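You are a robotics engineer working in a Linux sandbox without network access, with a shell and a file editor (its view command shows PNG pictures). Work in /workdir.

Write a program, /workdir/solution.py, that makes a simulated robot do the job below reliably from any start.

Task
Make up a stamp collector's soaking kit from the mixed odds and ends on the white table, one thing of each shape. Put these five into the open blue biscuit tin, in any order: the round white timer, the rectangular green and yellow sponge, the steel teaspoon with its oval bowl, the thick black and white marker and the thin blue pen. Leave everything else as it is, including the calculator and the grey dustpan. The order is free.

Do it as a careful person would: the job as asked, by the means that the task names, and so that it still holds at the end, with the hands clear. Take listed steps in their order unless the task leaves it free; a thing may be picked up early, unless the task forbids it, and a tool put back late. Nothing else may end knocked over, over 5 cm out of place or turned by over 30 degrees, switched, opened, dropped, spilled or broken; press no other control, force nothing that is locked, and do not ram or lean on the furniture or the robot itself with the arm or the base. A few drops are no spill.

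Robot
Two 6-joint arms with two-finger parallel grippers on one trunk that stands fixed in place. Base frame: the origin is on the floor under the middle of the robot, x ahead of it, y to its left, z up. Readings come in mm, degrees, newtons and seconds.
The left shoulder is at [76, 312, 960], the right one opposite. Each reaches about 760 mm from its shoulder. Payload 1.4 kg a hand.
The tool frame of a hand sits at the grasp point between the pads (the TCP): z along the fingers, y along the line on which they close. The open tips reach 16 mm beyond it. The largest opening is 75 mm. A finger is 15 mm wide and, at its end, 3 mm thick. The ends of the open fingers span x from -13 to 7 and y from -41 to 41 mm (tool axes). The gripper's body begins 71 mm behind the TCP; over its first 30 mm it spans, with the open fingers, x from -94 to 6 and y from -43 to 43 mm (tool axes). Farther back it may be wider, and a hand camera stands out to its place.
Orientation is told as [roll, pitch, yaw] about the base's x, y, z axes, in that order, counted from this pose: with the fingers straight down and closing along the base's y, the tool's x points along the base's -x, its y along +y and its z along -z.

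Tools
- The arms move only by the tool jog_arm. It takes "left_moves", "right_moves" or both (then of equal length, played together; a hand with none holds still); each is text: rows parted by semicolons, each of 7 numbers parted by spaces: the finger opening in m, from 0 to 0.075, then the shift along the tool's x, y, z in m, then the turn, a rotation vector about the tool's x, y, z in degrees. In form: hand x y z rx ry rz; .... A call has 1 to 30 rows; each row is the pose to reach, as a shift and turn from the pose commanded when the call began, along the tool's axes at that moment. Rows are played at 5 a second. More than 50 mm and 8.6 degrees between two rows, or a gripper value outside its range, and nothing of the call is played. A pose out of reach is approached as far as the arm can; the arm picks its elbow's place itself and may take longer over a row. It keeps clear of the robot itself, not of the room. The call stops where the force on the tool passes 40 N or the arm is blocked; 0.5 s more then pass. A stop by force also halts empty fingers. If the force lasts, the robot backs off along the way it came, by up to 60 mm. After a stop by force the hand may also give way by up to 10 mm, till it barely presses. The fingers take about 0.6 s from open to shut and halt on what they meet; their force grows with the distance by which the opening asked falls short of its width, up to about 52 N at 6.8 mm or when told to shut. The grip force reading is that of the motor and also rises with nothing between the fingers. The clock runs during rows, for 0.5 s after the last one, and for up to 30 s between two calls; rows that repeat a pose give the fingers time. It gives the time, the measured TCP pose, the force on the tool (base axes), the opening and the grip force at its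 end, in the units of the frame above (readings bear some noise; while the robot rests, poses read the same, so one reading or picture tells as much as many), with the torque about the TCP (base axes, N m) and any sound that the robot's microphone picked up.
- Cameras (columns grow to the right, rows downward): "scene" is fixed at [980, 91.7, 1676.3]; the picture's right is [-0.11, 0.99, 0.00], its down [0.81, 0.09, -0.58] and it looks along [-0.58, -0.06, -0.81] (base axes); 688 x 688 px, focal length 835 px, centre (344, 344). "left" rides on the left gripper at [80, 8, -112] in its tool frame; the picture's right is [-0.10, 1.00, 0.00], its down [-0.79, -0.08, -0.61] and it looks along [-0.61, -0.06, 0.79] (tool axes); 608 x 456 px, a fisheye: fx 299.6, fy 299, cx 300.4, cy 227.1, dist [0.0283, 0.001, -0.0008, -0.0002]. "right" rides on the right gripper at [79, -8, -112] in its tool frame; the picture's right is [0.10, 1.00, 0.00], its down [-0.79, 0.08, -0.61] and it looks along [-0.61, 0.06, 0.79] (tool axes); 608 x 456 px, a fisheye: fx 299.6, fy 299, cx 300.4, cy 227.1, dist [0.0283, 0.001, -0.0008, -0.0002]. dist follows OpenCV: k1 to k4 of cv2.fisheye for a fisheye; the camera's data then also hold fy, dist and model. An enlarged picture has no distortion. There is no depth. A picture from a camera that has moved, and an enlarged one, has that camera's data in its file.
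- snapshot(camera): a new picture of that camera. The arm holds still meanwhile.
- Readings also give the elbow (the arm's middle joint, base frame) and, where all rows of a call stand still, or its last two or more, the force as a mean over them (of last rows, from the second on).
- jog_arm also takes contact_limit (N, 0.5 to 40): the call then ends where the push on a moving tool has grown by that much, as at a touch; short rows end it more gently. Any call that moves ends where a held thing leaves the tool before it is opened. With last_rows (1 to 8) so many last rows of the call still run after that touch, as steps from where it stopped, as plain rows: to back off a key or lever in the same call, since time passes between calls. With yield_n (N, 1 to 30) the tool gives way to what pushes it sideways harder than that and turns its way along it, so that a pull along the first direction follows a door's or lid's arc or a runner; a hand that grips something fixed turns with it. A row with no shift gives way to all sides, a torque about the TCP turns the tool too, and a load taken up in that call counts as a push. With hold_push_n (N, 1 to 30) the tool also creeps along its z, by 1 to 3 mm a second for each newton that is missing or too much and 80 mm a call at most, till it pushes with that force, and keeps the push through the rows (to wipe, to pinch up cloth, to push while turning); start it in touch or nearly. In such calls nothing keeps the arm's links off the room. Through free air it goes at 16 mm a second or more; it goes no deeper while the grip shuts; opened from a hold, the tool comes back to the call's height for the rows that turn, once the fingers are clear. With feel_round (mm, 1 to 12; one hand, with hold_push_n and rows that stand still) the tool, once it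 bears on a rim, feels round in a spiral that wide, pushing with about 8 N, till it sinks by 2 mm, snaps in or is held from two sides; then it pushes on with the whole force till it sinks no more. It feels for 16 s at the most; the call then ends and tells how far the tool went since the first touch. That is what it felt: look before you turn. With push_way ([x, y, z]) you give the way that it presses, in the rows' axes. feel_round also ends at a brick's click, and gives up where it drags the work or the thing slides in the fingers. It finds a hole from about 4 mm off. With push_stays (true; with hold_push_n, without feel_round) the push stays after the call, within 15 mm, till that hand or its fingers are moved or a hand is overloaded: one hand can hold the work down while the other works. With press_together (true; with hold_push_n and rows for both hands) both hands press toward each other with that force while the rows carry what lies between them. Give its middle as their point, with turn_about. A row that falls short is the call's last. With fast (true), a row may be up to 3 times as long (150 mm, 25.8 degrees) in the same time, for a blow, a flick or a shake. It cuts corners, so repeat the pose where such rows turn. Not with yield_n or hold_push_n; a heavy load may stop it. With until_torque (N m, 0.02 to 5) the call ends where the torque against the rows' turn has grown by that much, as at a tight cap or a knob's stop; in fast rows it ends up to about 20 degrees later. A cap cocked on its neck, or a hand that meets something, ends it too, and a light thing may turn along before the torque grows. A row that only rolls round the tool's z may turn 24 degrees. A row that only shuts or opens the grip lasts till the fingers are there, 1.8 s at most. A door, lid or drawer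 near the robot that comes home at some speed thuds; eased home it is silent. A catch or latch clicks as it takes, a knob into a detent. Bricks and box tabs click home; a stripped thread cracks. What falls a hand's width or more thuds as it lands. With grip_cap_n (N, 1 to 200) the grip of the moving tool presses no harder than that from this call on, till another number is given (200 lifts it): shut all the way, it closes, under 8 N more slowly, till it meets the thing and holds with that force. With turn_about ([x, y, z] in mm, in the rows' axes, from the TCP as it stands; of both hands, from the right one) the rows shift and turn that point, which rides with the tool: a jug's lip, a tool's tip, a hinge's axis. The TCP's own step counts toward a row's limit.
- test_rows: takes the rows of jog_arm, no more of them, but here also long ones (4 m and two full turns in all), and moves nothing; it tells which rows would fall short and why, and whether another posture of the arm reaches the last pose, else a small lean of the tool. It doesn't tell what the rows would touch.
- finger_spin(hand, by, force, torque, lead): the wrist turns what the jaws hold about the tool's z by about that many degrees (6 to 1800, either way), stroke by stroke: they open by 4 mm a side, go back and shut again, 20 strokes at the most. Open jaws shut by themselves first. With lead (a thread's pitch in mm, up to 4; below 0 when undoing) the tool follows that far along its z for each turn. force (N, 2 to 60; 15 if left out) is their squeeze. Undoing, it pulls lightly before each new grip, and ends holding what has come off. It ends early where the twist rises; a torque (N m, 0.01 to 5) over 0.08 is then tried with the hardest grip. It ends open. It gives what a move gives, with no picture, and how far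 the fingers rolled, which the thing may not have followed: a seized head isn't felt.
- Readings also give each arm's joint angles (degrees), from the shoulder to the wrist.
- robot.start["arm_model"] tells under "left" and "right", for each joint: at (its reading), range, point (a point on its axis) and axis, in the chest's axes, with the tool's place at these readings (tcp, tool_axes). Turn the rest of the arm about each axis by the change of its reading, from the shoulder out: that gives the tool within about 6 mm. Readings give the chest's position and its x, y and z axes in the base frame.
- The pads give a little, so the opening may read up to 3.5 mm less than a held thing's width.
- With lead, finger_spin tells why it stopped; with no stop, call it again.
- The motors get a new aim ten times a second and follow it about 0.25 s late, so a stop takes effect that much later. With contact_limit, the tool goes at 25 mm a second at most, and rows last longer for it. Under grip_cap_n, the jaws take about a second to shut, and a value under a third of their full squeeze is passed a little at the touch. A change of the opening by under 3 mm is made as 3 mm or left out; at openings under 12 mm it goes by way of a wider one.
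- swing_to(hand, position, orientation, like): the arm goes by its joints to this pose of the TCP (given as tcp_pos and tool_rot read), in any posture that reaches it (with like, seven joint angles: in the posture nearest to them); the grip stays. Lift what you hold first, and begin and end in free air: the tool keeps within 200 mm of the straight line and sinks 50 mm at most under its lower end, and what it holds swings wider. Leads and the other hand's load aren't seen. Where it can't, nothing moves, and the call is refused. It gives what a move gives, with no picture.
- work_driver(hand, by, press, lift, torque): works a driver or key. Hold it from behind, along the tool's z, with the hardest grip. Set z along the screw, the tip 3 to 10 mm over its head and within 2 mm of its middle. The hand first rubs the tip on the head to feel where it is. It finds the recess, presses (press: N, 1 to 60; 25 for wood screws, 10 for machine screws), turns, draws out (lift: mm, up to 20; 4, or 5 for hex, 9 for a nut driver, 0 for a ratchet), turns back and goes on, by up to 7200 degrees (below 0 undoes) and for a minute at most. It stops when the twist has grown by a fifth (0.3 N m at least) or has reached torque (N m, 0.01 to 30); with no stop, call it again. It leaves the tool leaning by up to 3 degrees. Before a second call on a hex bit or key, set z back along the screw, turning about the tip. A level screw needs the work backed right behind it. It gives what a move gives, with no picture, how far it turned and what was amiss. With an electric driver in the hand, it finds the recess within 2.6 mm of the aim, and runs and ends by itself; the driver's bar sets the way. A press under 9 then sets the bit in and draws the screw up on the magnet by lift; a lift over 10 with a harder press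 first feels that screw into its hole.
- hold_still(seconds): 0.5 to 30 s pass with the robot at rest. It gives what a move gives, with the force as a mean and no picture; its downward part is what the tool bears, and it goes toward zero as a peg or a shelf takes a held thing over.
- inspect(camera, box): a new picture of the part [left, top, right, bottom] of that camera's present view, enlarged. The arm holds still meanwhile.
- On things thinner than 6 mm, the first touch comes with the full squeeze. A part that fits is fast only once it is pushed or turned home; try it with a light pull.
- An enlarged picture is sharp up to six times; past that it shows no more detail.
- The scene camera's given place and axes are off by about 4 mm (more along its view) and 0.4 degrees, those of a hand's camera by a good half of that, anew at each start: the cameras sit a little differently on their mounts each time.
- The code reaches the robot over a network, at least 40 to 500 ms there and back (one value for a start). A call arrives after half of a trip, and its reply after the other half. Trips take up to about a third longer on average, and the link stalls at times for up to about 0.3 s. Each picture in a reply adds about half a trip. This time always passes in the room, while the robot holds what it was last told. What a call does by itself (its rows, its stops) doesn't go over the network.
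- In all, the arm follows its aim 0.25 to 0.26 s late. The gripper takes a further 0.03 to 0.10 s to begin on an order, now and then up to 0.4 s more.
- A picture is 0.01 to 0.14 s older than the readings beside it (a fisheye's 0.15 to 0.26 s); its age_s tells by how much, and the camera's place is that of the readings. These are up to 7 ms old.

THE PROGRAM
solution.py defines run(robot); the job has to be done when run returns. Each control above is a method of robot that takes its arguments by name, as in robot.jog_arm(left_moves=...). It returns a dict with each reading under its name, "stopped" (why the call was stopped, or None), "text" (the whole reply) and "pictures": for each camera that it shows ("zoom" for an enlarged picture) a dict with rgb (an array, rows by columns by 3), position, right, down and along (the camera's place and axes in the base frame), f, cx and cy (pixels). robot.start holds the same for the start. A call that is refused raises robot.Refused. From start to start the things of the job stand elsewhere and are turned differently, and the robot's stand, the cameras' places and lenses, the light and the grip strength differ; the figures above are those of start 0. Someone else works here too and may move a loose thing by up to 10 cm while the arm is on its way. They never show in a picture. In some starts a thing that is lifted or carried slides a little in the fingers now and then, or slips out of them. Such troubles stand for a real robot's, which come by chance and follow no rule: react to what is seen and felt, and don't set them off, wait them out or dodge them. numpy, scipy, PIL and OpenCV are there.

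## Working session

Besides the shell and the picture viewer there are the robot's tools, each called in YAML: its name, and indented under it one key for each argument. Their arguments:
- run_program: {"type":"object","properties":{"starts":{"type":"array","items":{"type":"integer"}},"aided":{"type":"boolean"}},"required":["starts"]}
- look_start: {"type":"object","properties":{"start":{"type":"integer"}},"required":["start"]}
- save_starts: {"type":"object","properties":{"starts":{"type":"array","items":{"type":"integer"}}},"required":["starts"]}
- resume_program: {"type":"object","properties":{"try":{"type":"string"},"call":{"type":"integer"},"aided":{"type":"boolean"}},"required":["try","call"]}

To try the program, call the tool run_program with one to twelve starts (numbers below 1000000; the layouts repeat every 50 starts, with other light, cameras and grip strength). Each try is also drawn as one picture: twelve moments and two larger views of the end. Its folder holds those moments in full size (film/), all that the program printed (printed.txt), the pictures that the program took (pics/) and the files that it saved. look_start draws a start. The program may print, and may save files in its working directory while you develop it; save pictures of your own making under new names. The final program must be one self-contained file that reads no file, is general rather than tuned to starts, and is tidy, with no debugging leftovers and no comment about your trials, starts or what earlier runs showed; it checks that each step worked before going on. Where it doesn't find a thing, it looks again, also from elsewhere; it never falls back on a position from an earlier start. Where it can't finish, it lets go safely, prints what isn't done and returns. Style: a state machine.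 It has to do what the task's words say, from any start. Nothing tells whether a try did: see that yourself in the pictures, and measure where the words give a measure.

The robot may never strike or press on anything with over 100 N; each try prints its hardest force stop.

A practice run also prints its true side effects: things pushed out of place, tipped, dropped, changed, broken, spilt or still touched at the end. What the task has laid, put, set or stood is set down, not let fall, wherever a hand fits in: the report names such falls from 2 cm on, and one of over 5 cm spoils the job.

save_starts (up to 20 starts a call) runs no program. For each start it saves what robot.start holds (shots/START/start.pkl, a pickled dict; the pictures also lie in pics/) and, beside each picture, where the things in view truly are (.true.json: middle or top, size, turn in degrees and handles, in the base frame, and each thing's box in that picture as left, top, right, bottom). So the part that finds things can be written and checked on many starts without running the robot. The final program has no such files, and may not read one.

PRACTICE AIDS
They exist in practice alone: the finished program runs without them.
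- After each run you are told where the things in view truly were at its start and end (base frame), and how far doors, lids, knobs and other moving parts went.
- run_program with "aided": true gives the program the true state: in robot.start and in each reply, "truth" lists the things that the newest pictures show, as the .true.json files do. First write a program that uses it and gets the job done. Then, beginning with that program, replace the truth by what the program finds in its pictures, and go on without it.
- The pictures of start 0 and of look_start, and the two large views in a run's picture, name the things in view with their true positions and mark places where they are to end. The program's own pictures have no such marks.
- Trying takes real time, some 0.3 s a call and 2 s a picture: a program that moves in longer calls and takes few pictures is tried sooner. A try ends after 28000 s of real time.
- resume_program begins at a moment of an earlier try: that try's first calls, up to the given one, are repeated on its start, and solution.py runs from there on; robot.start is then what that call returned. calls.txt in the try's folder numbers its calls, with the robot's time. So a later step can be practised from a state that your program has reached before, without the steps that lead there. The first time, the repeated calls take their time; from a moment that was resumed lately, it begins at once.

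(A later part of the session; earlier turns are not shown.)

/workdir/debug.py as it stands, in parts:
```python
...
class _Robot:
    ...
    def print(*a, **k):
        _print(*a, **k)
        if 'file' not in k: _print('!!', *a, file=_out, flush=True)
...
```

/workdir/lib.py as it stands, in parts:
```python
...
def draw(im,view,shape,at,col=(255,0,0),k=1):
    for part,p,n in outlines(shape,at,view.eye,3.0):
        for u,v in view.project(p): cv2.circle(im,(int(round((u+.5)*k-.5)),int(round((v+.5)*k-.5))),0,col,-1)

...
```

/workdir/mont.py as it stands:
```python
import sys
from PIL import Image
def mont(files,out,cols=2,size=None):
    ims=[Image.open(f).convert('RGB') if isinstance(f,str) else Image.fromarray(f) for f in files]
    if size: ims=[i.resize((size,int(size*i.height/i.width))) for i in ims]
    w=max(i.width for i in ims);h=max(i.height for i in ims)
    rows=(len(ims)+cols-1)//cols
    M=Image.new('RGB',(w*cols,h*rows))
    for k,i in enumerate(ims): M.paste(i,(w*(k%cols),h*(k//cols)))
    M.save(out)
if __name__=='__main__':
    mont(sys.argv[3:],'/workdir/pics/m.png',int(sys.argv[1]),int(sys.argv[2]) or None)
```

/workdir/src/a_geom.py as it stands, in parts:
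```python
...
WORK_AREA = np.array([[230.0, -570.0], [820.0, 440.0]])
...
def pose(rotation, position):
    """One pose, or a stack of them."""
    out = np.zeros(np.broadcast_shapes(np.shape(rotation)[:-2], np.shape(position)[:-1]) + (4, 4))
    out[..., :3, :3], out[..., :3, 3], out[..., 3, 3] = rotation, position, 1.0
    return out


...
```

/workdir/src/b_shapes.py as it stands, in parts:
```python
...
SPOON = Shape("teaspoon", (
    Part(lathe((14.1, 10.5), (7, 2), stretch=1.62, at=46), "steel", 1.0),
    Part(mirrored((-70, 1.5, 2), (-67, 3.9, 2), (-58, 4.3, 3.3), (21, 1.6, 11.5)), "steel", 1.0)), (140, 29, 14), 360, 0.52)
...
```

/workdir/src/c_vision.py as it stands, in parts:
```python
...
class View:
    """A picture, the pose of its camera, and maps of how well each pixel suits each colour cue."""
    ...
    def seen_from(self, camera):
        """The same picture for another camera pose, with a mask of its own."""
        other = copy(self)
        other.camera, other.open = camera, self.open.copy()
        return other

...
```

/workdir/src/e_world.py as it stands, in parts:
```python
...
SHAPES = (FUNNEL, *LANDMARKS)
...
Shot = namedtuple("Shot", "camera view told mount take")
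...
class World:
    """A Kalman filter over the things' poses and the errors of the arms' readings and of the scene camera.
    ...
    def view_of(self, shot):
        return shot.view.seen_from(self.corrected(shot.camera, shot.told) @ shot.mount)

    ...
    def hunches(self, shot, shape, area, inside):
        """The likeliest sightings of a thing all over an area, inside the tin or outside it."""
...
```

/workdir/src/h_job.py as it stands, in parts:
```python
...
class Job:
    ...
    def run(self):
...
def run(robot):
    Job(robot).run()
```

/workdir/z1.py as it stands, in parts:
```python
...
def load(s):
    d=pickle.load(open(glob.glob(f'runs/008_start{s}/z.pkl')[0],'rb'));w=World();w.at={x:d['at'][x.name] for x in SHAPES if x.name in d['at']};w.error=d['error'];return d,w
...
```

```bash
cd /workdir && awk '/CHOOSE sponge/{c++} c>=2' runs/009_start2/out.txt | grep -n -A48 "grip marker" | head -75 | cut -c1-190
```

```text
2:   grip marker left cost 1.3 RELAY xyz [611. 153. 772.] post [ 16. -12. -75.] slack 28 bank 12
3-[147] APPROACH marker
4-   look#24 left +bisc0.83/0.4 +time0.87/0.5 +mark0.97/0.7 +dust0.81/0.7 err [ 3.8  2.7 -2.4  0.6 -2.3 -7.7]
5-[150] GRIP marker
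6-   lower 4/0 12/16 16/16 9/14 14/10 2/5 4/4 6/4 0/4 0/3 -> left -1.2 lat(tool) [-0.2  0.3  0.1] rot [-0.1  0.   0. ] F [-11.6, 2.6, 2.0]
7-   reloc marker [605. 139. 753.] was [613. 166. 750.] 0.96/0.9 zoom
8-   look#25 left +time0.85/0.8 +mark0.96/0.9 +dust0.69/0.4 err [ 3.3  2.7 -2.4  1.3 -3.7 -6.6]
9-!! grip, marker: it has moved
10-[162] RECOVER marker
11-   fingers 38 -> 38.1 force 0.7 moved [-0.7 -0.3  0.3]
12-   fingers 50.1 -> 50.1 force 0.1 moved [ 4.8 -0.7  1.6]
13-   fingers 75.0 -> 75.0 force 0.0 moved [-1.1  0.7 -2. ]
14-   look#26 left +bisc0.90/0.6 -spon0.39/0.3 +time0.98/0.6 +mark0.93/1.0 +dust0.86/0.8 err [ 3.7  2.7 -2.3 -1.8 -1.4 -9.4]
15-[169] CHOOSE marker
16:   grip marker left cost 0.9 RELAY xyz [604. 143. 772.] post [ 14. -26. -78.] slack 24 bank 8
17-[169] APPROACH marker
18-   look#27 left +bisc0.74/0.8 +time0.96/0.4 +mark0.86/0.9 +dust0.83/0.6 err [ 3.5  2.2 -2.3 -0.7 -3.2 -9.3]
19-[171] GRIP marker
20-   lower 1/0 9/16 8/16 19/16 8/10 10/7 3/4 4/4 1/4 1/4 -> left -1.0 lat(tool) [-0.2  1.   0.3] rot [-0.2 -0.   0.1] F [-6.4, 0.1, 1.7]
21-   reloc timer [538. 215. 763.] was [552. 226. 752.] 0.73/0.6 
22-   look#28 left +time0.73/0.6 +mark0.72/0.9 err [  2.8   1.4  -2.2   1.4  -6.6 -11.7]
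23-   fingers 0.0 -> 15.9 force 27.7 moved [-0.4 -0.1 -0.1]
24-   held [0.3 0.4 0.2 1.2 0.3 0.9] match 0.74 shown 0.65 n 3 gap 15.9
25-   reloc timer [555. 222. 749.] was [539. 210. 757.] 0.89/0.5 
26-   look#29 left -bisc0.69/0.2 +time0.89/0.5 +dust0.85/0.6 err [  3.4   2.   -2.3  -1.   -3.9 -10.3]
27-[186] CARRY marker
28-   held [ 0.  -0.3  0.1 -2.8 -0.1  2.3] match 0.66 shown 0.66 n 3 gap 15.9
29-   look#30 left +bisc0.89/0.7 +time0.97/1.0 +dust0.92/0.4 err [ 3.9  4.4 -2.7 -4.5 10.7 -4.7]
30-   place cost 0.5 fall 0 RELAY xyz [410. -29. 769.] post [ 9. 27. 70.] slack 83
31-[190] SET_DOWN marker
32-   lower 5/0 2/12 7/11 10/8 6/4 3/4 -0/4 1/4 -> left 0.5 lat(tool) [-1.3 -4.8  0.7] rot [ 1.  -0.2 -0.3] F [-1.9, 2.0, 3.7]
33-   fingers 29 -> 28.9 force 0.1 moved [0.1 0.7 0.1]
34-   fingers 75.0 -> 74.8 force 0.1 moved [ 1.9 -1.9  3. ]
35-   look#31 left +bisc0.83/0.7 +time0.87/0.3 +mark0.98/1.0 +dust0.82/0.8 err [ 3.9  4.3 -2.9 -3.7  9.4 -6. ]
36-[203] CHOOSE marker
37:   grip marker right cost 0.1 TIN xyz [413. -18. 767.] post [ 21.  -6. -16.] slack 132 bank 0
38-[205] APPROACH marker
39-   look#32 right +bisc0.90/0.5 +mark0.96/1.0 +dust0.95/0.4 err [ 0.9  2.7  2.7 -6.8 -8.3 -5.2]
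40-[208] GRIP marker
41-   lower 16/13 6/7 3/4 5/4 3/4 0/4 0/3 -> left -1.2 lat(tool) [ 1.  -0.3 -0.4] rot [ 0.2  0.3 -0.1] F [-3.8, -3.3, 7.5]
42-   look#33 right +bisc0.93/0.6 +mark0.91/1.0 +dust0.98/0.3 err [ 0.9  2.9  2.6 -6.6 -8.2 -4.6]
43-   fingers 0.0 -> 15.9 force 27.9 moved [2.8 0.9 0.1]
44-   held [-0.4  0.4 -0.   1.  -0.4 -0.6] match 0.85 shown 0.66 n 3 gap 15.9
45-   look#34 right +bisc0.87/0.7 +time0.88/0.5 +dust0.98/0.3 err [ 0.9  3.   2.6 -6.7 -7.9 -6.1]
46-[220] CARRY marker
47-   held [ 0.   1.  -0.3  1.2 -0.  -1.8] match 0.90 shown 0.64 n 3 gap 15.9
48-   look#35 right +bisc0.83/0.5 +spon1.00/0.5 +time0.99/0.9 +pen0.85/0.4 +dust0.71/0.7 -teas0.22/0.6 err [ 0.8  2.8  2.7 -6.2 -4.8 -4.8]
49-   place cost 6.4 fall 2 [ -2. -14.  35.] xyz [ 585. -131.  805.] post [23.  0.  1.] slack 33
50-[224] SET_DOWN marker
51-   lower 14/0 16/16 7/16 14/15 4/10 9/8 2/5 9/4 -0/4 2/4 0/4 1/4 -> left -3.3 lat(tool) [-2.4 -1.6  1. ] rot [ 0.1 -0.8 -0.1] F [-6.2, -3.2, 1.7]
52-   fingers 29 -> 28.9 force 0.1 moved [ 0.2 -0.4  0. ]
53-   fingers 75.0 -> 75.0 force 0.0 moved [ 0.3 -0.1  1.8]
54-   reloc sponge [ 545. -112.  758.] was [ 552. -119.  756.] 0.99/0.5 
55-   look#36 right +bisc0.99/0.5 +spon0.99/0.5 +time0.92/1.0 -mark0.42/0.7 +pen0.85/0.9 +dust0.69/0.6 -teas0.20/0.8 err [ 0.7  2.7  2.7 -4.8 -4.7 -6.3]
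56-[242] CHOOSE marker
57-   grip timer left cost 0.0 RELAY xyz [548. 226. 776.] post [16.  0.  0.] slack 73 bank 0
58-[243] APPROACH timer
59-   look#37 left +bisc0.90/0.7 +time0.93/1.0 -mark0.00/0.0 +dust0.77/0.8 err [ 3.3  3.6 -2.6 -0.6 -0.8 -7. ]
60-[246] GRIP timer
61-   lower -0/0 13/16 15/16 17/16 13/14 11/9 2/5 4/4 5/4 -> left 0.3 lat(tool) [ 0.3  0.4 -0.1] rot [-0.1  0.1  0.2] F [-1.0, -0.8, 2.1]
62-   look#38 left +bisc0.78/0.5 +time0.82/0.8 +dust1.00/0.4 err [ 3.2  3.6 -2.6 -0.6 -1.3 -6. ]
63-   fingers 0.0 -> 61.0 force 27.5 moved [-0.  -0.3 -0.3]
64-   held [ 0.6 -0.  -0.2 -1.  -0.   3.9] match 0.95 shown 0.61 n 3 gap 61.0
65-   look#39 left +bisc0.91/0.6 -mark0.00/0.0 +dust0.99/0.4 err [ 3.3  3.7 -2.7 -0.7 -0.8 -6.9]
66-[260] CARRY timer
67-   held [0. 0. 0. 0. 0. 0.] match 0.49 shown 0.72 n 24 gap 61.0
68-   look#40 left +bisc0.80/0.4 +dust0.97/0.4 err [ 3.6  3.7 -3.  -3.9  6.4 -5. ]
69-   place cost 0.4 fall 0 RELAY xyz [424. -27. 776.] post [ 9. 13. 53.] slack 61
70-[263] SET_DOWN timer
71-   lower 2/0 8/11 9/8 8/4 1/4 3/4 0/4 0/4 -> left -0.7 lat(tool) [-1.5 -1.9  0.4] rot [ 0.4 -0.4 -0.1] F [-4.1, 4.2, 2.3]
72-   fingers 74 -> 74.0 force 0.0 moved [-0.8  0.8 -2.3]
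73-   fingers 75.0 -> 74.0 force 0.1 moved [-0.1 -0.8  0.5]
74-   look#41 left +bisc0.73/0.4 +time0.84/0.9 +dust0.81/0.5 err [ 3.7  3.7 -3.  -5.2  8.3 -6.7]
75-[276] CHOOSE timer
76-   grip timer right cost 0.0 TIN xyz [425. -26. 773.] post [22.  0. -0.] slack 126 bank 0
```

```bash
cd /workdir && awk '/grip marker/{c++} c>=1' runs/009_start3/out.txt | grep -v fingers | head -90 | cut -c1-190
```

```text
   grip marker left cost 1.4 RELAY xyz [598. 168. 772.] post [ 16.   1. -73.] slack 22 bank 16
[145] APPROACH marker
   look#25 left +time1.00/1.0 +mark0.90/1.0 +dust0.89/0.8 err [ 2.2 -5.9 -2.1  3.9 -9.1  6.4]
[149] GRIP marker
   lower 10/0 16/16 4/16 -> left 46.7 lat(tool) [-1.2  4.1  1.6] rot [-1.1 -0.4 -0. ] F [4.3, -1.4, 1.6]
!! grip, marker: the hand stopped 47 mm short
[152] RECOVER marker
   look#26 left +time1.00/1.0 +mark0.93/1.0 +dust0.86/0.8 err [ 2.2 -5.8 -1.8  1.2 -8.   7.1]
[158] CHOOSE marker
   grip marker left cost 1.7 RELAY xyz [598. 155. 773.] post [ 20. -11. -75.] slack 22 bank 16
[158] APPROACH marker
   look#27 left +bisc0.86/0.3 +time0.89/0.8 +mark0.94/0.9 +dust0.83/0.7 err [ 2.  -6.  -1.7  3.5 -8.8  6.3]
[161] GRIP marker
   lower 19/16 8/16 17/16 10/9 7/5 4/4 1/4 0/4 -> left 0.3 lat(tool) [-0.4  2.3  0.8] rot [-0.3 -0.1 -0.1] F [-7.1, 1.9, 3.0]
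   look#28 left +time0.90/0.8 +mark0.88/1.0 +dust0.73/0.5 err [ 1.8 -5.9 -1.6  5.7 -9.4  6.9]
   held [0.1 1.3 0.1 2.5 0.3 1.5] match 0.93 shown 0.72 n 3 gap 16.8
   look#29 left +time0.89/0.9 +dust0.84/0.7 err [ 1.8 -5.9 -1.7  3.3 -8.5  6.3]
[174] CARRY marker
   held [-0.1 -0.4  0.4 -0.1 -0.3 -0.2] match 0.86 shown 0.72 n 3 gap 17.0
   look#30 left +bisc0.87/0.7 +time0.90/1.0 +dust0.76/0.4 err [ 2.5 -5.2 -2.1  8.8 -6.7  1.1]
   place cost 0.5 fall 0 RELAY xyz [429. -34. 769.] post [ 7. 16. 66.] slack 30
[178] SET_DOWN marker
   lower 4/0 6/6 3/4 3/4 4/4 1/4 0/4 -> left -1.6 lat(tool) [-1.2 -2.3  0.4] rot [ 0.5 -0.3 -0.2] F [-1.2, 1.0, 3.7]
   look#31 left +bisc0.78/0.6 +time0.93/0.3 +mark0.95/1.0 +dust0.85/0.4 err [ 2.5 -5.1 -2.2  8.2 -7.9  1.1]
[190] CHOOSE marker
   grip marker right cost 0.7 TIN xyz [425. -35. 766.] post [ 33.  -7. -11.] slack 173 bank 0
[192] APPROACH marker
   look#32 right +bisc0.76/0.5 -time0.37/0.5 +mark0.91/0.8 +dust0.82/0.8 err [ 0.1 -1.3  1.   2.4 -9.7 -6.6]
[195] GRIP marker
   lower 4/0 6/9 5/6 4/4 5/4 3/4 2/2 -> left -4.0 lat(tool) [-0.5  0.6  0.3] rot [-0.3 -0.  -0.1] F [-4.8, -3.9, 4.1]
   reloc biscuit tin [ 600. -138.  756.] was [ 598. -138.  750.] 0.86/0.6 
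   look#33 right +bisc0.86/0.6 +time0.95/0.4 +mark0.63/1.0 +dust0.83/0.6 err [ 1.2 -0.7  1.5  2.3 -7.8 -5.3]
   held [-0.8  5.6 -0.7  4.3 -0.4  3.6] match 0.64 shown 0.79 n 3 gap 16.8
   reloc biscuit tin [ 602. -136.  746.] was [ 599. -134.  752.] 0.88/0.8 
   look#34 right +bisc0.88/0.8 +time0.90/1.0 +dust0.80/0.6 err [ 0.7 -0.5  1.4  2.9 -7.6 -4.6]
[207] CARRY marker
   held [-0.1  1.3 -0.3  1.2  0.2  0.9] match 0.69 shown 0.82 n 3 gap 16.8
   look#35 right +bisc1.00/0.4 +spon1.00/0.4 +dust0.74/0.6 +teas0.71/0.2 err [ 1.  -0.7  1.5  4.8 -2.4 -0.8]
   place cost 4.7 fall 9 [ -6. -34.  22.] xyz [ 615. -168.  800.] post [41.  2.  3.] slack 84
[211] SET_DOWN marker
   lower 11/0 13/16 2/16 -> left 55.9 lat(tool) [-2.6 -0.6  2.2] rot [ 0.1 -1.7 -0. ] F [1.3, 0.4, 1.2]
!! set_down, marker: it met something 56 mm above its place
[214] RECOVER marker
[215] CARRY marker
   held [ 0.  -0.4 -0.  -0.1  0.1 -0.9] match 0.67 shown 0.80 n 3 gap 16.8
   look#36 right +bisc0.99/0.4 +spon0.96/0.4 +dust0.73/0.6 err [ 0.8 -0.7  1.6  4.2 -2.9 -0.7]
   place cost 4.7 fall 9 [ -6. -34.  22.] xyz [ 616. -168.  799.] post [40.  2.  3.] slack 82
[219] SET_DOWN marker
   lower -1/16 14/16 19/16 13/16 14/15 12/10 7/5 2/4 4/4 -> left 0.4 lat(tool) [-0.4  0.7  0.4] rot [ 0.1 -0.1 -0. ] F [0.7, 0.7, 2.1]
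   look#37 right +bisc0.98/0.5 +spon0.98/0.5 +mark0.68/0.5 +pen0.89/0.5 +dust0.74/0.6 -teas0.43/0.3 err [ 0.8 -0.9  1.3  4.4 -2.8 -0.6]
[233] CHOOSE marker
   grip timer left cost 0.0 RELAY xyz [538. 229. 776.] post [16.  0.  0.] slack 59 bank 0
[234] APPROACH timer
   look#38 left +bisc0.96/0.7 +time0.92/1.0 +dust0.77/0.8 err [ 1.5 -4.7 -1.7  6.1 -3.2  1.8]
[237] GRIP timer
   lower -0/0 13/16 15/16 16/16 14/14 8/8 6/5 5/4 1/2 -> left 0.5 lat(tool) [-1.4  0.   0.4] rot [-0.2 -0.3  0.2] F [-0.8, 0.7, 2.7]
   look#39 left +bisc0.93/0.6 +time0.75/0.8 +dust1.00/0.4 err [ 1.5 -4.7 -1.5  7.1 -2.5  2.3]
   held [ 0.5 -0.2 -0.1  0.9 -0.1  3. ] match 0.92 shown 0.64 n 3 gap 61.0
   look#40 left +bisc0.94/0.7 -mark0.00/0.0 +dust1.00/0.4 err [ 1.6 -4.4 -1.6  6.5 -2.3  2.3]
[251] CARRY timer
   held [0. 0. 0. 0. 0. 0.] match 0.58 shown 0.62 n 24 gap 61.0
   look#41 left +bisc0.82/0.3 +dust0.93/0.4 err [ 2.3 -4.7 -1.9 10.2 -4.8  2. ]
   place cost 0.4 fall 0 RELAY xyz [414. -41. 776.] post [ 9. 13. 55.] slack 39
[254] SET_DOWN timer
   lower 11/0 2/7 1/6 5/6 5/4 2/4 3/4 0/4 0/4 -> left -1.6 lat(tool) [-0.6 -0.9  0.1] rot [ 0.3 -0.2 -0.2] F [-4.9, 3.7, 2.2]
   look#42 left +bisc0.77/0.4 +time0.84/1.0 +dust0.90/0.5 err [ 2.1 -4.6 -2.1  9.5 -5.6  1.8]
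[268] CHOOSE timer
   grip timer right cost 0.0 TIN xyz [413. -45. 773.] post [22.  0.  0.] slack 142 bank 0
[270] APPROACH timer
   look#43 right +bisc0.90/0.7 +time0.81/1.0 -mark0.50/0.3 +dust0.83/0.7 err [ 1.2 -0.4  0.5  3.8 -4.4 -3. ]
[272] GRIP timer
   lower 14/16 14/16 17/16 13/14 10/9 4/5 4/4 5/4 -> left -0.2 lat(tool) [-0.1  0.2  0. ] rot [-0.1  0.  -0.1] F [-2.6, -1.2, 2.2]
   look#44 right +bisc1.00/0.3 +time0.84/0.8 err [ 0.9 -0.3  0.5  3.7 -5.8 -2.8]
   STOP stopped in row 5 (right hand): the held thing left the tool; the commanded pose is now the measured one | time_s: 358.7 left_tcp_pos: [277.7, 484.0, 1016.6] left_tool_rot: [-0.8, -9.
!! grip, timer: the right arm was stopped: stopped in row 5 (right hand): the held thing left the tool; the commanded pose is now the measured one
[283] RECOVER timer
   reloc timer [398. -52. 752.] was None 0.91/1.0 
   look#45 right +bisc0.86/0.8 +spon0.86/0.3 +mark0.55/0.5 +dust0.78/0.9 -teas0.08/0.5 +time0.91/1.0 err [ 1.  -0.3  0.4  3.2 -5.3 -2.6]
[289] CHOOSE timer
   grip timer right cost 0.0 TIN xyz [396. -54. 773.] post [22.  0.  0.] slack 163 bank 0
[289] APPROACH timer
   look#46 right +bisc0.91/0.7 +time0.81/1.0 -mark0.39/0.2 +dust0.78/0.7 err [ 1.1 -0.3  0.4  3.6 -5.7 -2.7]
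[291] GRIP timer
   lower 8/16 15/16 18/16 14/16 11/12 9/7 3/4 5/4 3/3 -> left -0.1 lat(tool) [-0.6  0.1  0.2] rot [ 0.1  0.1 -0. ] F [0.3, 1.2, 2.5]
   reloc biscuit tin [ 588. -132.  752.] was [ 600. -137.  749.] 0.83/0.4 
   look#47 right +bisc0.83/0.4 +time0.74/0.9 err [ 1.4 -0.1  0.4  1.8 -6.5 -2.3]
   held [ 0.2 -1.9 -0.1 -2.1 -0.2  1.3] match 0.76 shown 0.61 n 3 gap 61.5
   look#48 right +bisc0.87/0.8 -mark0.44/0.2 -dust0.84/0.2 err [ 2.   0.5  0.3 -2.4 -0.8  1.4]
[305] CARRY timer
   held [ 0.1  0.5 -0.  -0.5  0.2  1.6] match 0.99 shown 0.62 n 3 gap 61.5
```

```bash
cd /workdir && grep -v "fingers\|lower\|held" runs/009_start6/out.txt | grep -n -B3 -A3 "teaspoon" | cut -c1-170 | head -90
```

```text
7-   reloc pen [ 460. -329.  750.] was None 0.94/1.0 
8-   reloc dustpan [584. 104. 748.] was None 0.65/0.8 
9-   look#0 scene +jar 0.82/0.7 +bisc0.85/1.0 +spon0.99/0.8 +time0.96/0.9 +mark0.84/0.9 +pen0.95/1.0 +dust0.66/0.7 err [-0.1  0.3 -0.   0.4 -0.2  1.8]
10:   reloc teaspoon [ 369. -236.  749.] was None 0.77/1.0 zoom
11-   look#1 right +bisc0.97/0.7 +spon0.95/0.3 +pen0.94/1.0 +dust0.79/0.4 +teas0.78/1.0 err [-1.  -0.7  2.  -2.5  1.5  0.4]
12-   look#2 left +spon0.99/0.6 +time0.99/0.5 +dust0.69/0.5 err [-1.5  0.9  2.9 -2.3  0.8  2.7]
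13-[2] CHOOSE pen
--
23-[19] SET_DOWN pen
24-   look#7 right +bisc0.91/0.5 +spon0.92/0.6 +time0.75/0.4 +mark0.82/0.7 +pen0.99/0.8 +dust0.67/0.5 err [-1.6 -1.4  1.5 -3.5 -1.4  0.4]
25-[36] CHOOSE pen
26:   grip teaspoon right cost 0.6 TIN xyz [ 371. -234.  767.] post [ 10. -26. -69.] slack 132 bank 0
27:[36] APPROACH teaspoon
28-   look#8 right +bisc0.91/0.6 +teas0.63/1.0 err [-1.  -0.8  1.3 -2.3 -2.9  2.7]
29:[39] GRIP teaspoon
30-   look#9 right +bisc0.83/0.6 +teas0.55/0.8 err [-0.9  0.5  1.4 -1.4 -1.9  3.5]
31-   look#10 right +bisc0.89/0.6 err [-0.9 -0.2  1.4 -2.  -2.5  2.7]
32:[51] CARRY teaspoon
33-   look#11 right +bisc0.81/0.6 +spon0.88/0.6 +time0.74/0.4 +mark0.74/0.6 +pen0.99/0.5 +dust0.63/0.6 err [-1.6 -1.4  1.6 -2.7 -1.1  1.9]
34-   place cost 2.4 fall 0 [ -2. -42.  10.] xyz [ 608. -166.  782.] post [25.  2.  4.] slack 20
35:[55] SET_DOWN teaspoon
36-   reloc pen [ 598. -166.  753.] was [ 603. -167.  754.] 0.84/0.4 zoom
37-   look#12 right +bisc0.74/0.6 +spon0.90/0.7 +time0.76/0.4 +mark0.82/0.7 +pen0.53/0.9 +dust0.61/0.5 -teas0.32/1.0 err [-1.6 -1.3  1.4 -3.8 -2.6  0.6]
38:[72] CHOOSE teaspoon
39-   grip sponge left cost 0.3 RELAY xyz [517.  70. 773.] post [  7. -14. -63.] slack 31 bank 0
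40-[73] APPROACH sponge
41-   look#13 left -bisc0.36/0.2 +spon0.99/1.0 +time1.00/0.4 +mark0.84/0.7 +dust0.82/0.4 err [-1.5  1.5  3.1 -5.4 -1.8 -7. ]
--
109-   look#42 right +bisc0.62/0.8 +time0.65/1.0 +mark0.79/0.3 -pen0.41/0.6 +dust0.54/0.3 -teas0.37/0.5 -spon0.69/0.1 err [-1.6 -1.2  1.1 -5.1 -2.1  0.2]
110-[281] CHOOSE timer
111-[281] INSPECT timer
112:   reloc teaspoon [313. 281. 750.] was [ 613. -164.  764.] 0.53/1.0 zoom
113-   look#43 right +bisc0.90/0.5 +dust0.78/0.2 -time0.39/1.0 -mark0.22/1.0 -pen0.37/0.6 +teas0.53/1.0 err [-1.6 -1.3  1.5 -1.2 -0.1 -1.6]
114-   reloc timer [ 577. -123.  784.] was [ 593. -117.  782.] 0.87/1.0 
115-   look#44 scene +bisc0.83/1.0 +spon0.49/0.6 +time0.87/1.0 -mark0.42/1.0 -pen0.42/0.4 +dust0.72/0.8 -teas0.41/1.0 err [-0.1  0.1 -0.3  3.  -0.7  2.8]
116-[289] CHOOSE timer
117:   grip teaspoon right cost 1.3 TIN xyz [312. 270. 766.] post [38. 14. 23.] slack 19 bank -4
118:[289] APPROACH teaspoon
119-   look#45 right -teas0.36/0.7 err [-1.6 -1.3  1.5 -1.2 -0.4 -1.7]
120:!! approach, teaspoon: not where it was
121:[293] RECOVER teaspoon
122-   look#46 right -teas0.47/1.0 err [-1.6 -1.3  1.5 -1.2 -0.4 -1.7]
123:[301] CHOOSE teaspoon
124:[301] SEARCH teaspoon
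125-   look#47 scene +bisc0.81/1.0 +spon0.62/0.7 +time0.93/1.0 -mark0.40/0.8 -pen0.37/0.4 +dust0.72/0.8 -teas0.48/1.0 err [-0.1  0.1 -0.3  2.7 -0.2  2.6]
126-   look#48 right +bisc0.87/0.4 -teas0.42/1.0 err [-1.5 -1.5  1.5 -3.   0.3 -3.1]
127-   look#49 right +bisc0.91/0.4 -time0.67/0.3 +dust0.77/0.8 -teas0.73/0.7 err [-0.5 -2.   1.6 -2.9 -1.6 -1.1]
--
131-   look#53 right +bisc0.85/0.9 +time0.69/1.0 +mark0.56/0.5 +dust0.78/0.6 -teas0.44/1.0 err [-0.4 -1.8  1.6 -2.3 -6.3 -0.8]
132-   look#54 right +bisc0.92/0.9 +time0.88/0.8 +dust0.78/0.5 -teas0.43/1.0 err [-1.1 -0.8  1.4 -2.2 -2.1 -3.2]
133-   look#55 left +bisc0.75/0.9 +time0.92/0.7 +dust0.72/0.6 -teas0.34/0.9 err [-2.2  1.   3.5 -3.7 -6.  -3.9]
134:!! search, teaspoon: not found
135:[336] RECOVER teaspoon
136-   look#56 left +bisc0.75/0.9 +time0.90/0.7 +dust0.74/0.6 -teas0.41/0.9 err [-2.2  0.9  3.4 -3.2 -6.  -4.4]
137:[340] CHOOSE teaspoon
138:[340] SEARCH teaspoon
139-   look#57 scene +bisc0.82/1.0 +spon0.62/0.7 +time0.93/1.0 +mark0.55/0.8 -pen0.31/0.4 +dust0.72/0.8 -teas0.50/1.0 err [-0.   0.1 -0.3  2.1  0.4  2.4]
140-   look#58 right +bisc0.89/0.5 +dust0.81/0.3 -teas0.42/1.0 err [-1.3 -1.4  1.5 -1.4 -1.1 -1.4]
141-   look#59 right +bisc0.91/0.4 -time0.66/0.3 +dust0.77/0.8 -teas0.76/0.8 err [-0.5 -2.2  1.8 -2.  -1.3 -0.3]
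--
145-   look#63 right +bisc0.87/0.9 +time0.70/0.9 -mark0.48/0.4 -pen0.97/0.2 +dust0.78/0.6 -teas0.43/1.0 err [-0.3 -1.9  1.6 -1.4 -6.  -0.2]
146-   look#64 right +bisc0.92/0.9 +time0.88/0.9 +dust0.78/0.5 -teas0.41/1.0 err [-1.  -1.   1.3 -1.5 -2.7 -3. ]
147-   look#65 left +bisc0.76/0.9 +time0.93/0.7 +dust0.71/0.6 -teas0.35/0.9 err [-2.1  1.1  3.4 -2.8 -4.3 -4.6]
148:!! search, teaspoon: not found
149:[373] RECOVER teaspoon
150-   look#66 left +bisc0.76/0.9 +time0.94/0.7 +dust0.71/0.6 -teas0.38/0.9 err [-2.2  1.   3.4 -2.6 -4.6 -4.9]
151:[377] CHOOSE teaspoon
152:[377] SEARCH teaspoon
153:   reloc teaspoon [513. 246. 750.] was None 0.53/1.0 zoom
154-   look#67 scene +bisc0.82/1.0 +spon0.63/0.7 +time0.93/1.0 +mark0.57/0.8 -pen0.41/0.4 +dust0.72/0.8 +teas0.53/1.0 err [ 0.1  0.1 -0.3  2.7  0.   1.2]
155:[380] CHOOSE teaspoon
156:   grip teaspoon left cost 10.4 RELAY xyz [509. 245. 766.] post [41. 26. 43.] slack 144 bank -12
157:[380] APPROACH teaspoon
158-   look#68 left +dust0.49/0.5 -teas0.39/0.8 err [-2.3 -0.1  1.2 -1.3 -5.8 -5.8]
159:!! approach, teaspoon: not where it was
160:[383] RECOVER teaspoon
161-   look#69 left +dust0.83/0.5 -teas0.44/1.0 err [-2.4 -0.4  1.  -4.1 -5.7 -6.2]
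162:[392] CHOOSE teaspoon
163:[392] INSPECT teaspoon
164-   look#70 right +bisc0.88/0.5 +dust0.80/0.3 -time0.31/1.0 -mark0.22/1.0 -pen0.49/0.5 -teas0.40/0.9 err [-1.2 -1.2  1.5 -1.6 -0.7 -1.1]
165-   look#71 scene +bisc0.83/1.0 +spon0.62/0.7 +time0.93/1.0 +mark0.55/0.8 -pen0.39/0.4 +dust0.73/0.8 -teas0.42/1.0 err [ 0.1  0.1 -0.3  2.8  0.   1. ]
166:[400] REPORT teaspoon
167:!! Not in the tin: teaspoon
168-cpu 63 s, calls 400
```

```bash
cd /workdir && python3 mont.py 3 600 runs/009_start2/look024.jpg runs/009_start2/look025.jpg runs/009_start2/look028.jpg runs/009_start2/look035.jpg runs/009_start2/look036.jpg runs/009_start2/look040.jpg
```

```text
(no output)
```

View /workdir/pics/m.png

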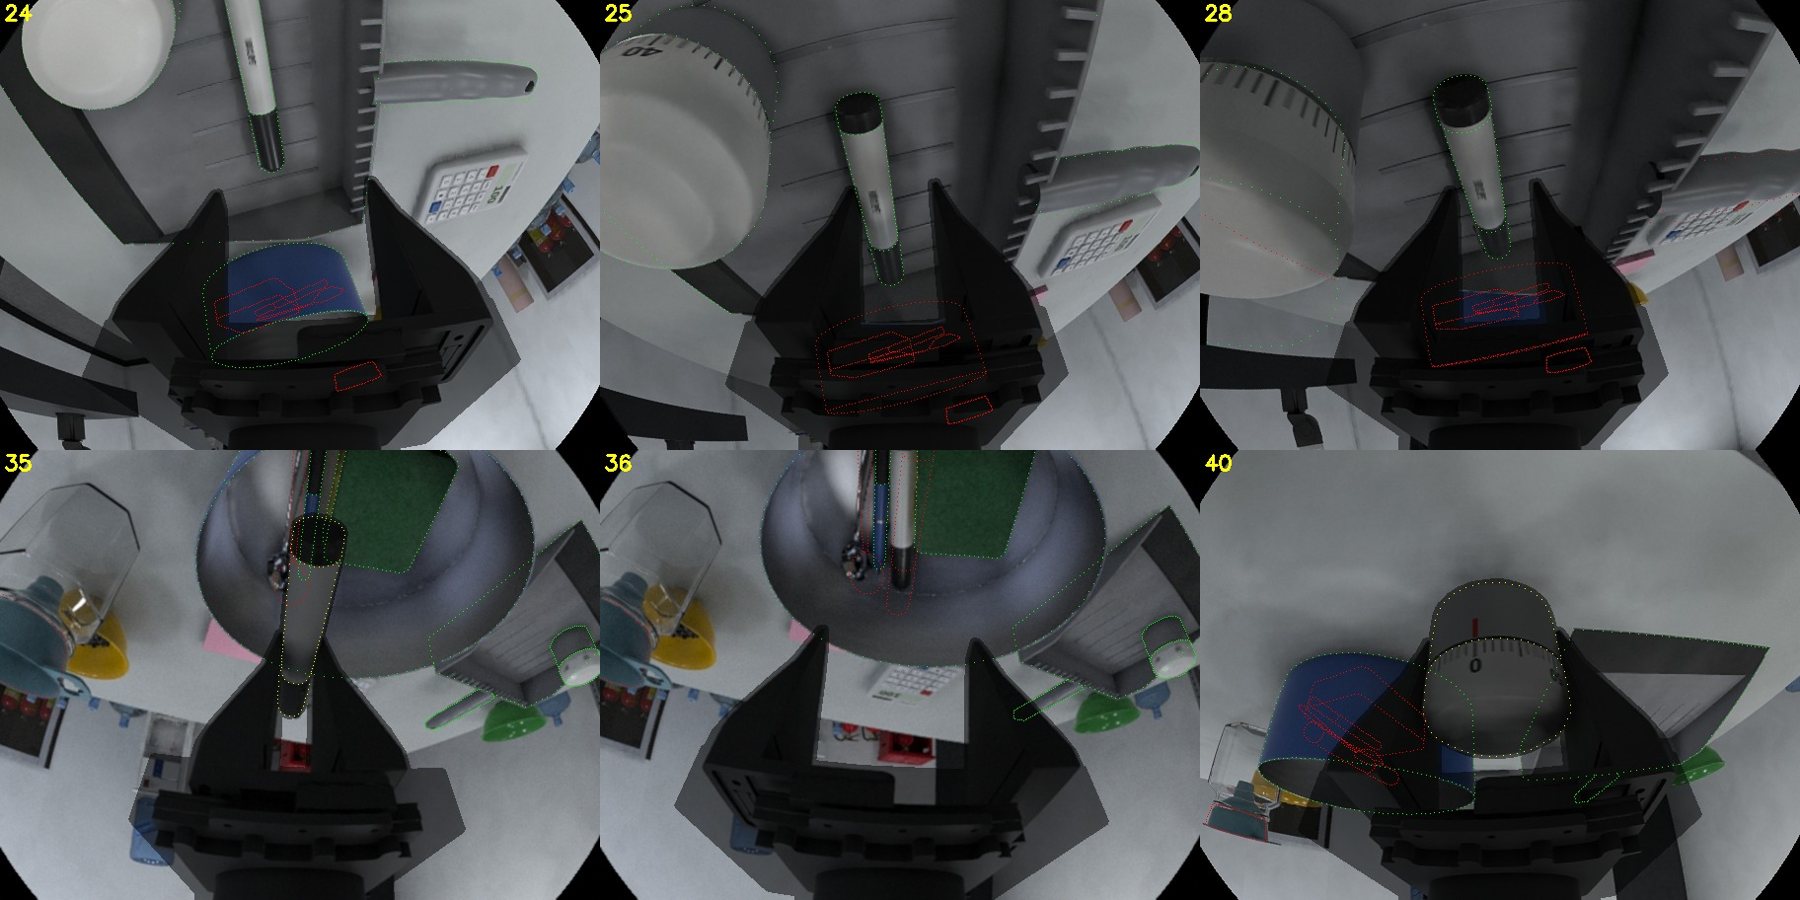

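```bash
cd /workdir && ls runs/009_start6/pics | grep -c zoom; cat > replay.py <<'E'
from lib import *
BY={s.name:s for s in SHAPES}
def restore(run,i):
    s=pickle.load(open(f'runs/{run}/shots.pkl','rb'))[i] if isinstance(run,str) else run[i]
    w=World();w.at={BY[k]:v.copy() for k,v in s['at'].items()};w.error={k:v.copy() for k,v in s['error'].items()};w.covariance=s['cov'].copy();w.bare=s['bare'].copy()
    v=View(s['picture'])
    if s['camera']!='scene': v=v.seen_from(s['mount']);v.open=s['open'].astype('f4')
    return w,Shot(s['camera'],v,s['told'],s['mount'],None),s
E
python3 - <<'E'
import os;os.chdir('/workdir')
from replay import *
S=pickle.load(open('runs/009_start6/shots.pkl','rb'));ims=[]
for i in (43,49,59,67,57,68):
    w,sh,s=restore(S,i);w.at.pop(SPOON,None)
    h=w.hunches(sh,SPOON,WORK_AREA,False);v=w.view_of(sh);im=s['picture']['rgb'].copy()
    for q in h[:3]: draw(im,v,SPOON,q.pose)
    print(i,[(q.pose[:2,3].round(),round(q.match,2),round(q.shown,2)) for q in h]);ims.append(cv2.resize(im,(608,456)) if i not in(67,57) else im[232:,40:648])
cv2.imwrite('pics/m.png',np.vstack([np.hstack(ims[:3]),np.hstack(ims[3:])])[...,::-1])
E
```

```text
78
43 [(array([315., 308.]), np.float64(0.4), 1.0)]
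49 []
59 []
67 [(array([514., 245.]), np.float64(0.48), 1.0), (array([646., 155.]), np.float64(0.44), 1.0), (array([648., 100.]), np.float64(0.39), 0.98)]
57 [(array([646., 152.]), np.float64(0.45), 1.0), (array([648.,  99.]), np.float64(0.39), 0.96)]
68 []
```

View /workdir/pics/m.png

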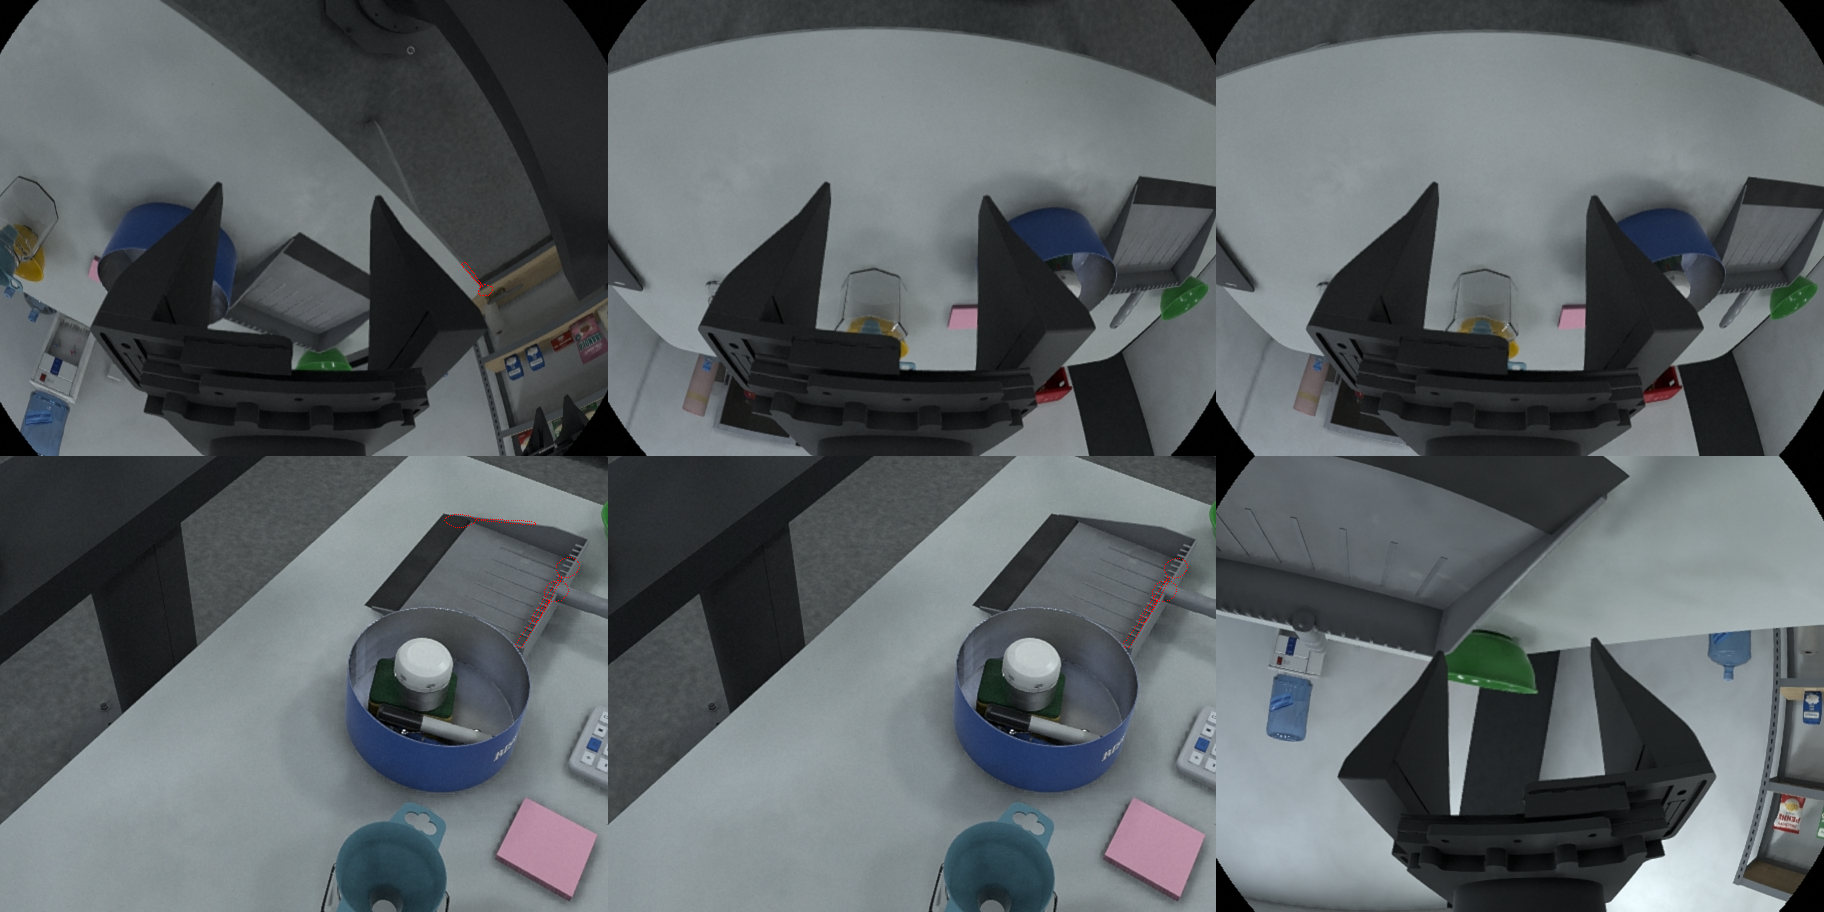

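```bash
cd /workdir && for r in runs/009_*; do grep -A14 "APPROACH teaspoon" $r/out.txt | head -15 | grep -o "[+-]teas[0-9./]*\|held.*" | tr '\n' ' '; echo; done; grep -h "^   lower" runs/009_*/out.txt | python3 -c "
import sys,re
for l in sys.stdin:
    st=[tuple(map(float,x.split('/'))) for x in re.findall(r'-?\d+/-?\d+',l)]
    d=0;m=0
    for a,b in st[:-3]:
        d=d+b-a if a<.5*b else 0;m=max(m,d)
    print(int(m),end=' ')
"; echo; grep -h "fingers 0.0" runs/009_*/out.txt | awk '$4>20&&$4<58{printf "%s(%s) ",$4,$6}'; grep -h "place cost" runs/009_*/out.txt | grep -v RELAY | cut -c1-90
```

```text
+teas0.84/1.0 -teas0.33/0.7 held [ 0.8 -0.8  1.7  1.4  1.  -1.6] match 0.68 shown 0.50 n 3 gap 5.3 held [0. 0. 0. 0. 0. 0.] match 0.39 shown 0.56 n 24 gap 5.3 
+teas0.81/0.9 -teas0.38/0.6 held [-0.1  7.1  0.   7.1 -0.3  3.4] match 0.97 shown 0.55 n 3 gap 4.9 held [-0.1 -1.6 -1.8  1.9  0.9 -1. ] match 0.77 shown 0.57 n 3 gap 4.9 
+teas0.76/1.0 +teas0.42/0.9 held [ 0.3 -3.  -0.1  0.9  0.2  2.3] match 0.98 shown 0.50 n 3 gap 5.0 held [ 0.5 -1.8  0.8 -0.8  0.1  7. ] match 0.93 shown 0.52 n 3 gap 5.0 
+teas0.63/1.0 +teas0.55/0.8 held [-0.1 -2.5 -0.1 -0.5  0.   1.7] match 0.75 shown 0.59 n 3 gap 5.6 held [0. 0. 0. 0. 0. 0.] match 0.43 shown 0.51 n 24 gap 5.6 
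1 15 0 0 0 0 0 0 6 0 3 0 0 0 0 8 0 9 0 3 8 0 0 12 3 0 10 0 9 0 3 0 9 0 0 0 4 0 0 0 0 0 0 0 0 0 17 0 10 0 0 0 0 0 0 0 0 0 1 3 0 0 0 0 0 4 0 3 
44.3(6.9) 44.5(7.4) 46.7(6.3) 43.7(5.6) 44.5(6.8) 42.2(7.1) 46.5(6.1) 42.0(6.5)    place cost 2.5 fall 0 [  2. -34.   0.] xyz [ 638. -141.  775.] post [35.  2.  3.] slack
   place cost 2.5 fall 1 [  2. -38.  11.] xyz [ 635. -146.  781.] post [33.  2.  3.] slack
   place cost 4.8 fall 13 [-14.  22.  13.] xyz [619. -89. 789.] post [32. -1. -2.] slack 2
   place cost 4.1 fall 11 [ -2. -38.  24.] xyz [ 645. -143.  794.] post [43.  3.  3.] slac
   place cost 3.3 fall 0 [-2. 18. 33.] xyz [607. -95. 813.] post [ 33.  -9. -13.] slack 35
   place cost 2.0 fall 0 [ -2. -38.   0.] xyz [ 597. -155.  776.] post [22.  2.  4.] slack
   place cost 2.0 fall 0 [  2. -42.  10.] xyz [ 605. -157.  787.] post [27.  3.  4.] slack
   place cost 2.6 fall 14 [-30.  10.  14.] xyz [ 577. -110.  787.] post [21.  0. -1.] slac
   place cost 6.4 fall 2 [ -2. -14.  35.] xyz [ 585. -131.  805.] post [23.  0.  1.] slack
   place cost 6.5 fall 1 [-18.  30.  35.] xyz [548. -92. 812.] post [ 16. -14. -43.] slack
   place cost 2.5 fall 0 [ -2. -34.   0.] xyz [ 589. -176.  772.] post [23.  1.  3.] slack
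   place cost 4.4 fall 0 [-10. -30.  13.] xyz [ 589. -173.  793.] post [23.  2.  3.] slack
   place cost 4.4 fall 12 [-22.  22.  12.] xyz [ 592. -113.  790.] post [25.  5.  9.] slac
   place cost 4.7 fall 9 [ -6. -34.  22.] xyz [ 615. -168.  800.] post [41.  2.  3.] slack
   place cost 4.7 fall 9 [ -6. -34.  22.] xyz [ 616. -168.  799.] post [40.  2.  3.] slack
   place cost 3.5 fall 0 [-10.  26.  35.] xyz [ 569. -117.  814.] post [21. -1. -3.] slack
   place cost 2.5 fall 0 [ -2. -42.   0.] xyz [ 614. -163.  776.] post [27.  2.  4.] slack
   place cost 2.4 fall 0 [ -2. -42.  10.] xyz [ 608. -166.  782.] post [25.  2.  4.] slack
   place cost 1.3 fall 0 [-26.  14.   0.] xyz [ 594. -111.  778.] post [26. -0. -1.] slack
   place cost 4.8 fall 9 [  6. -42.  23.] xyz [ 629. -158.  793.] post [47.  4.  3.] slack
   place cost 3.4 fall 0 [-14.  10.  33.] xyz [ 574. -122.  809.] post [25. -0. -1.] slack
```

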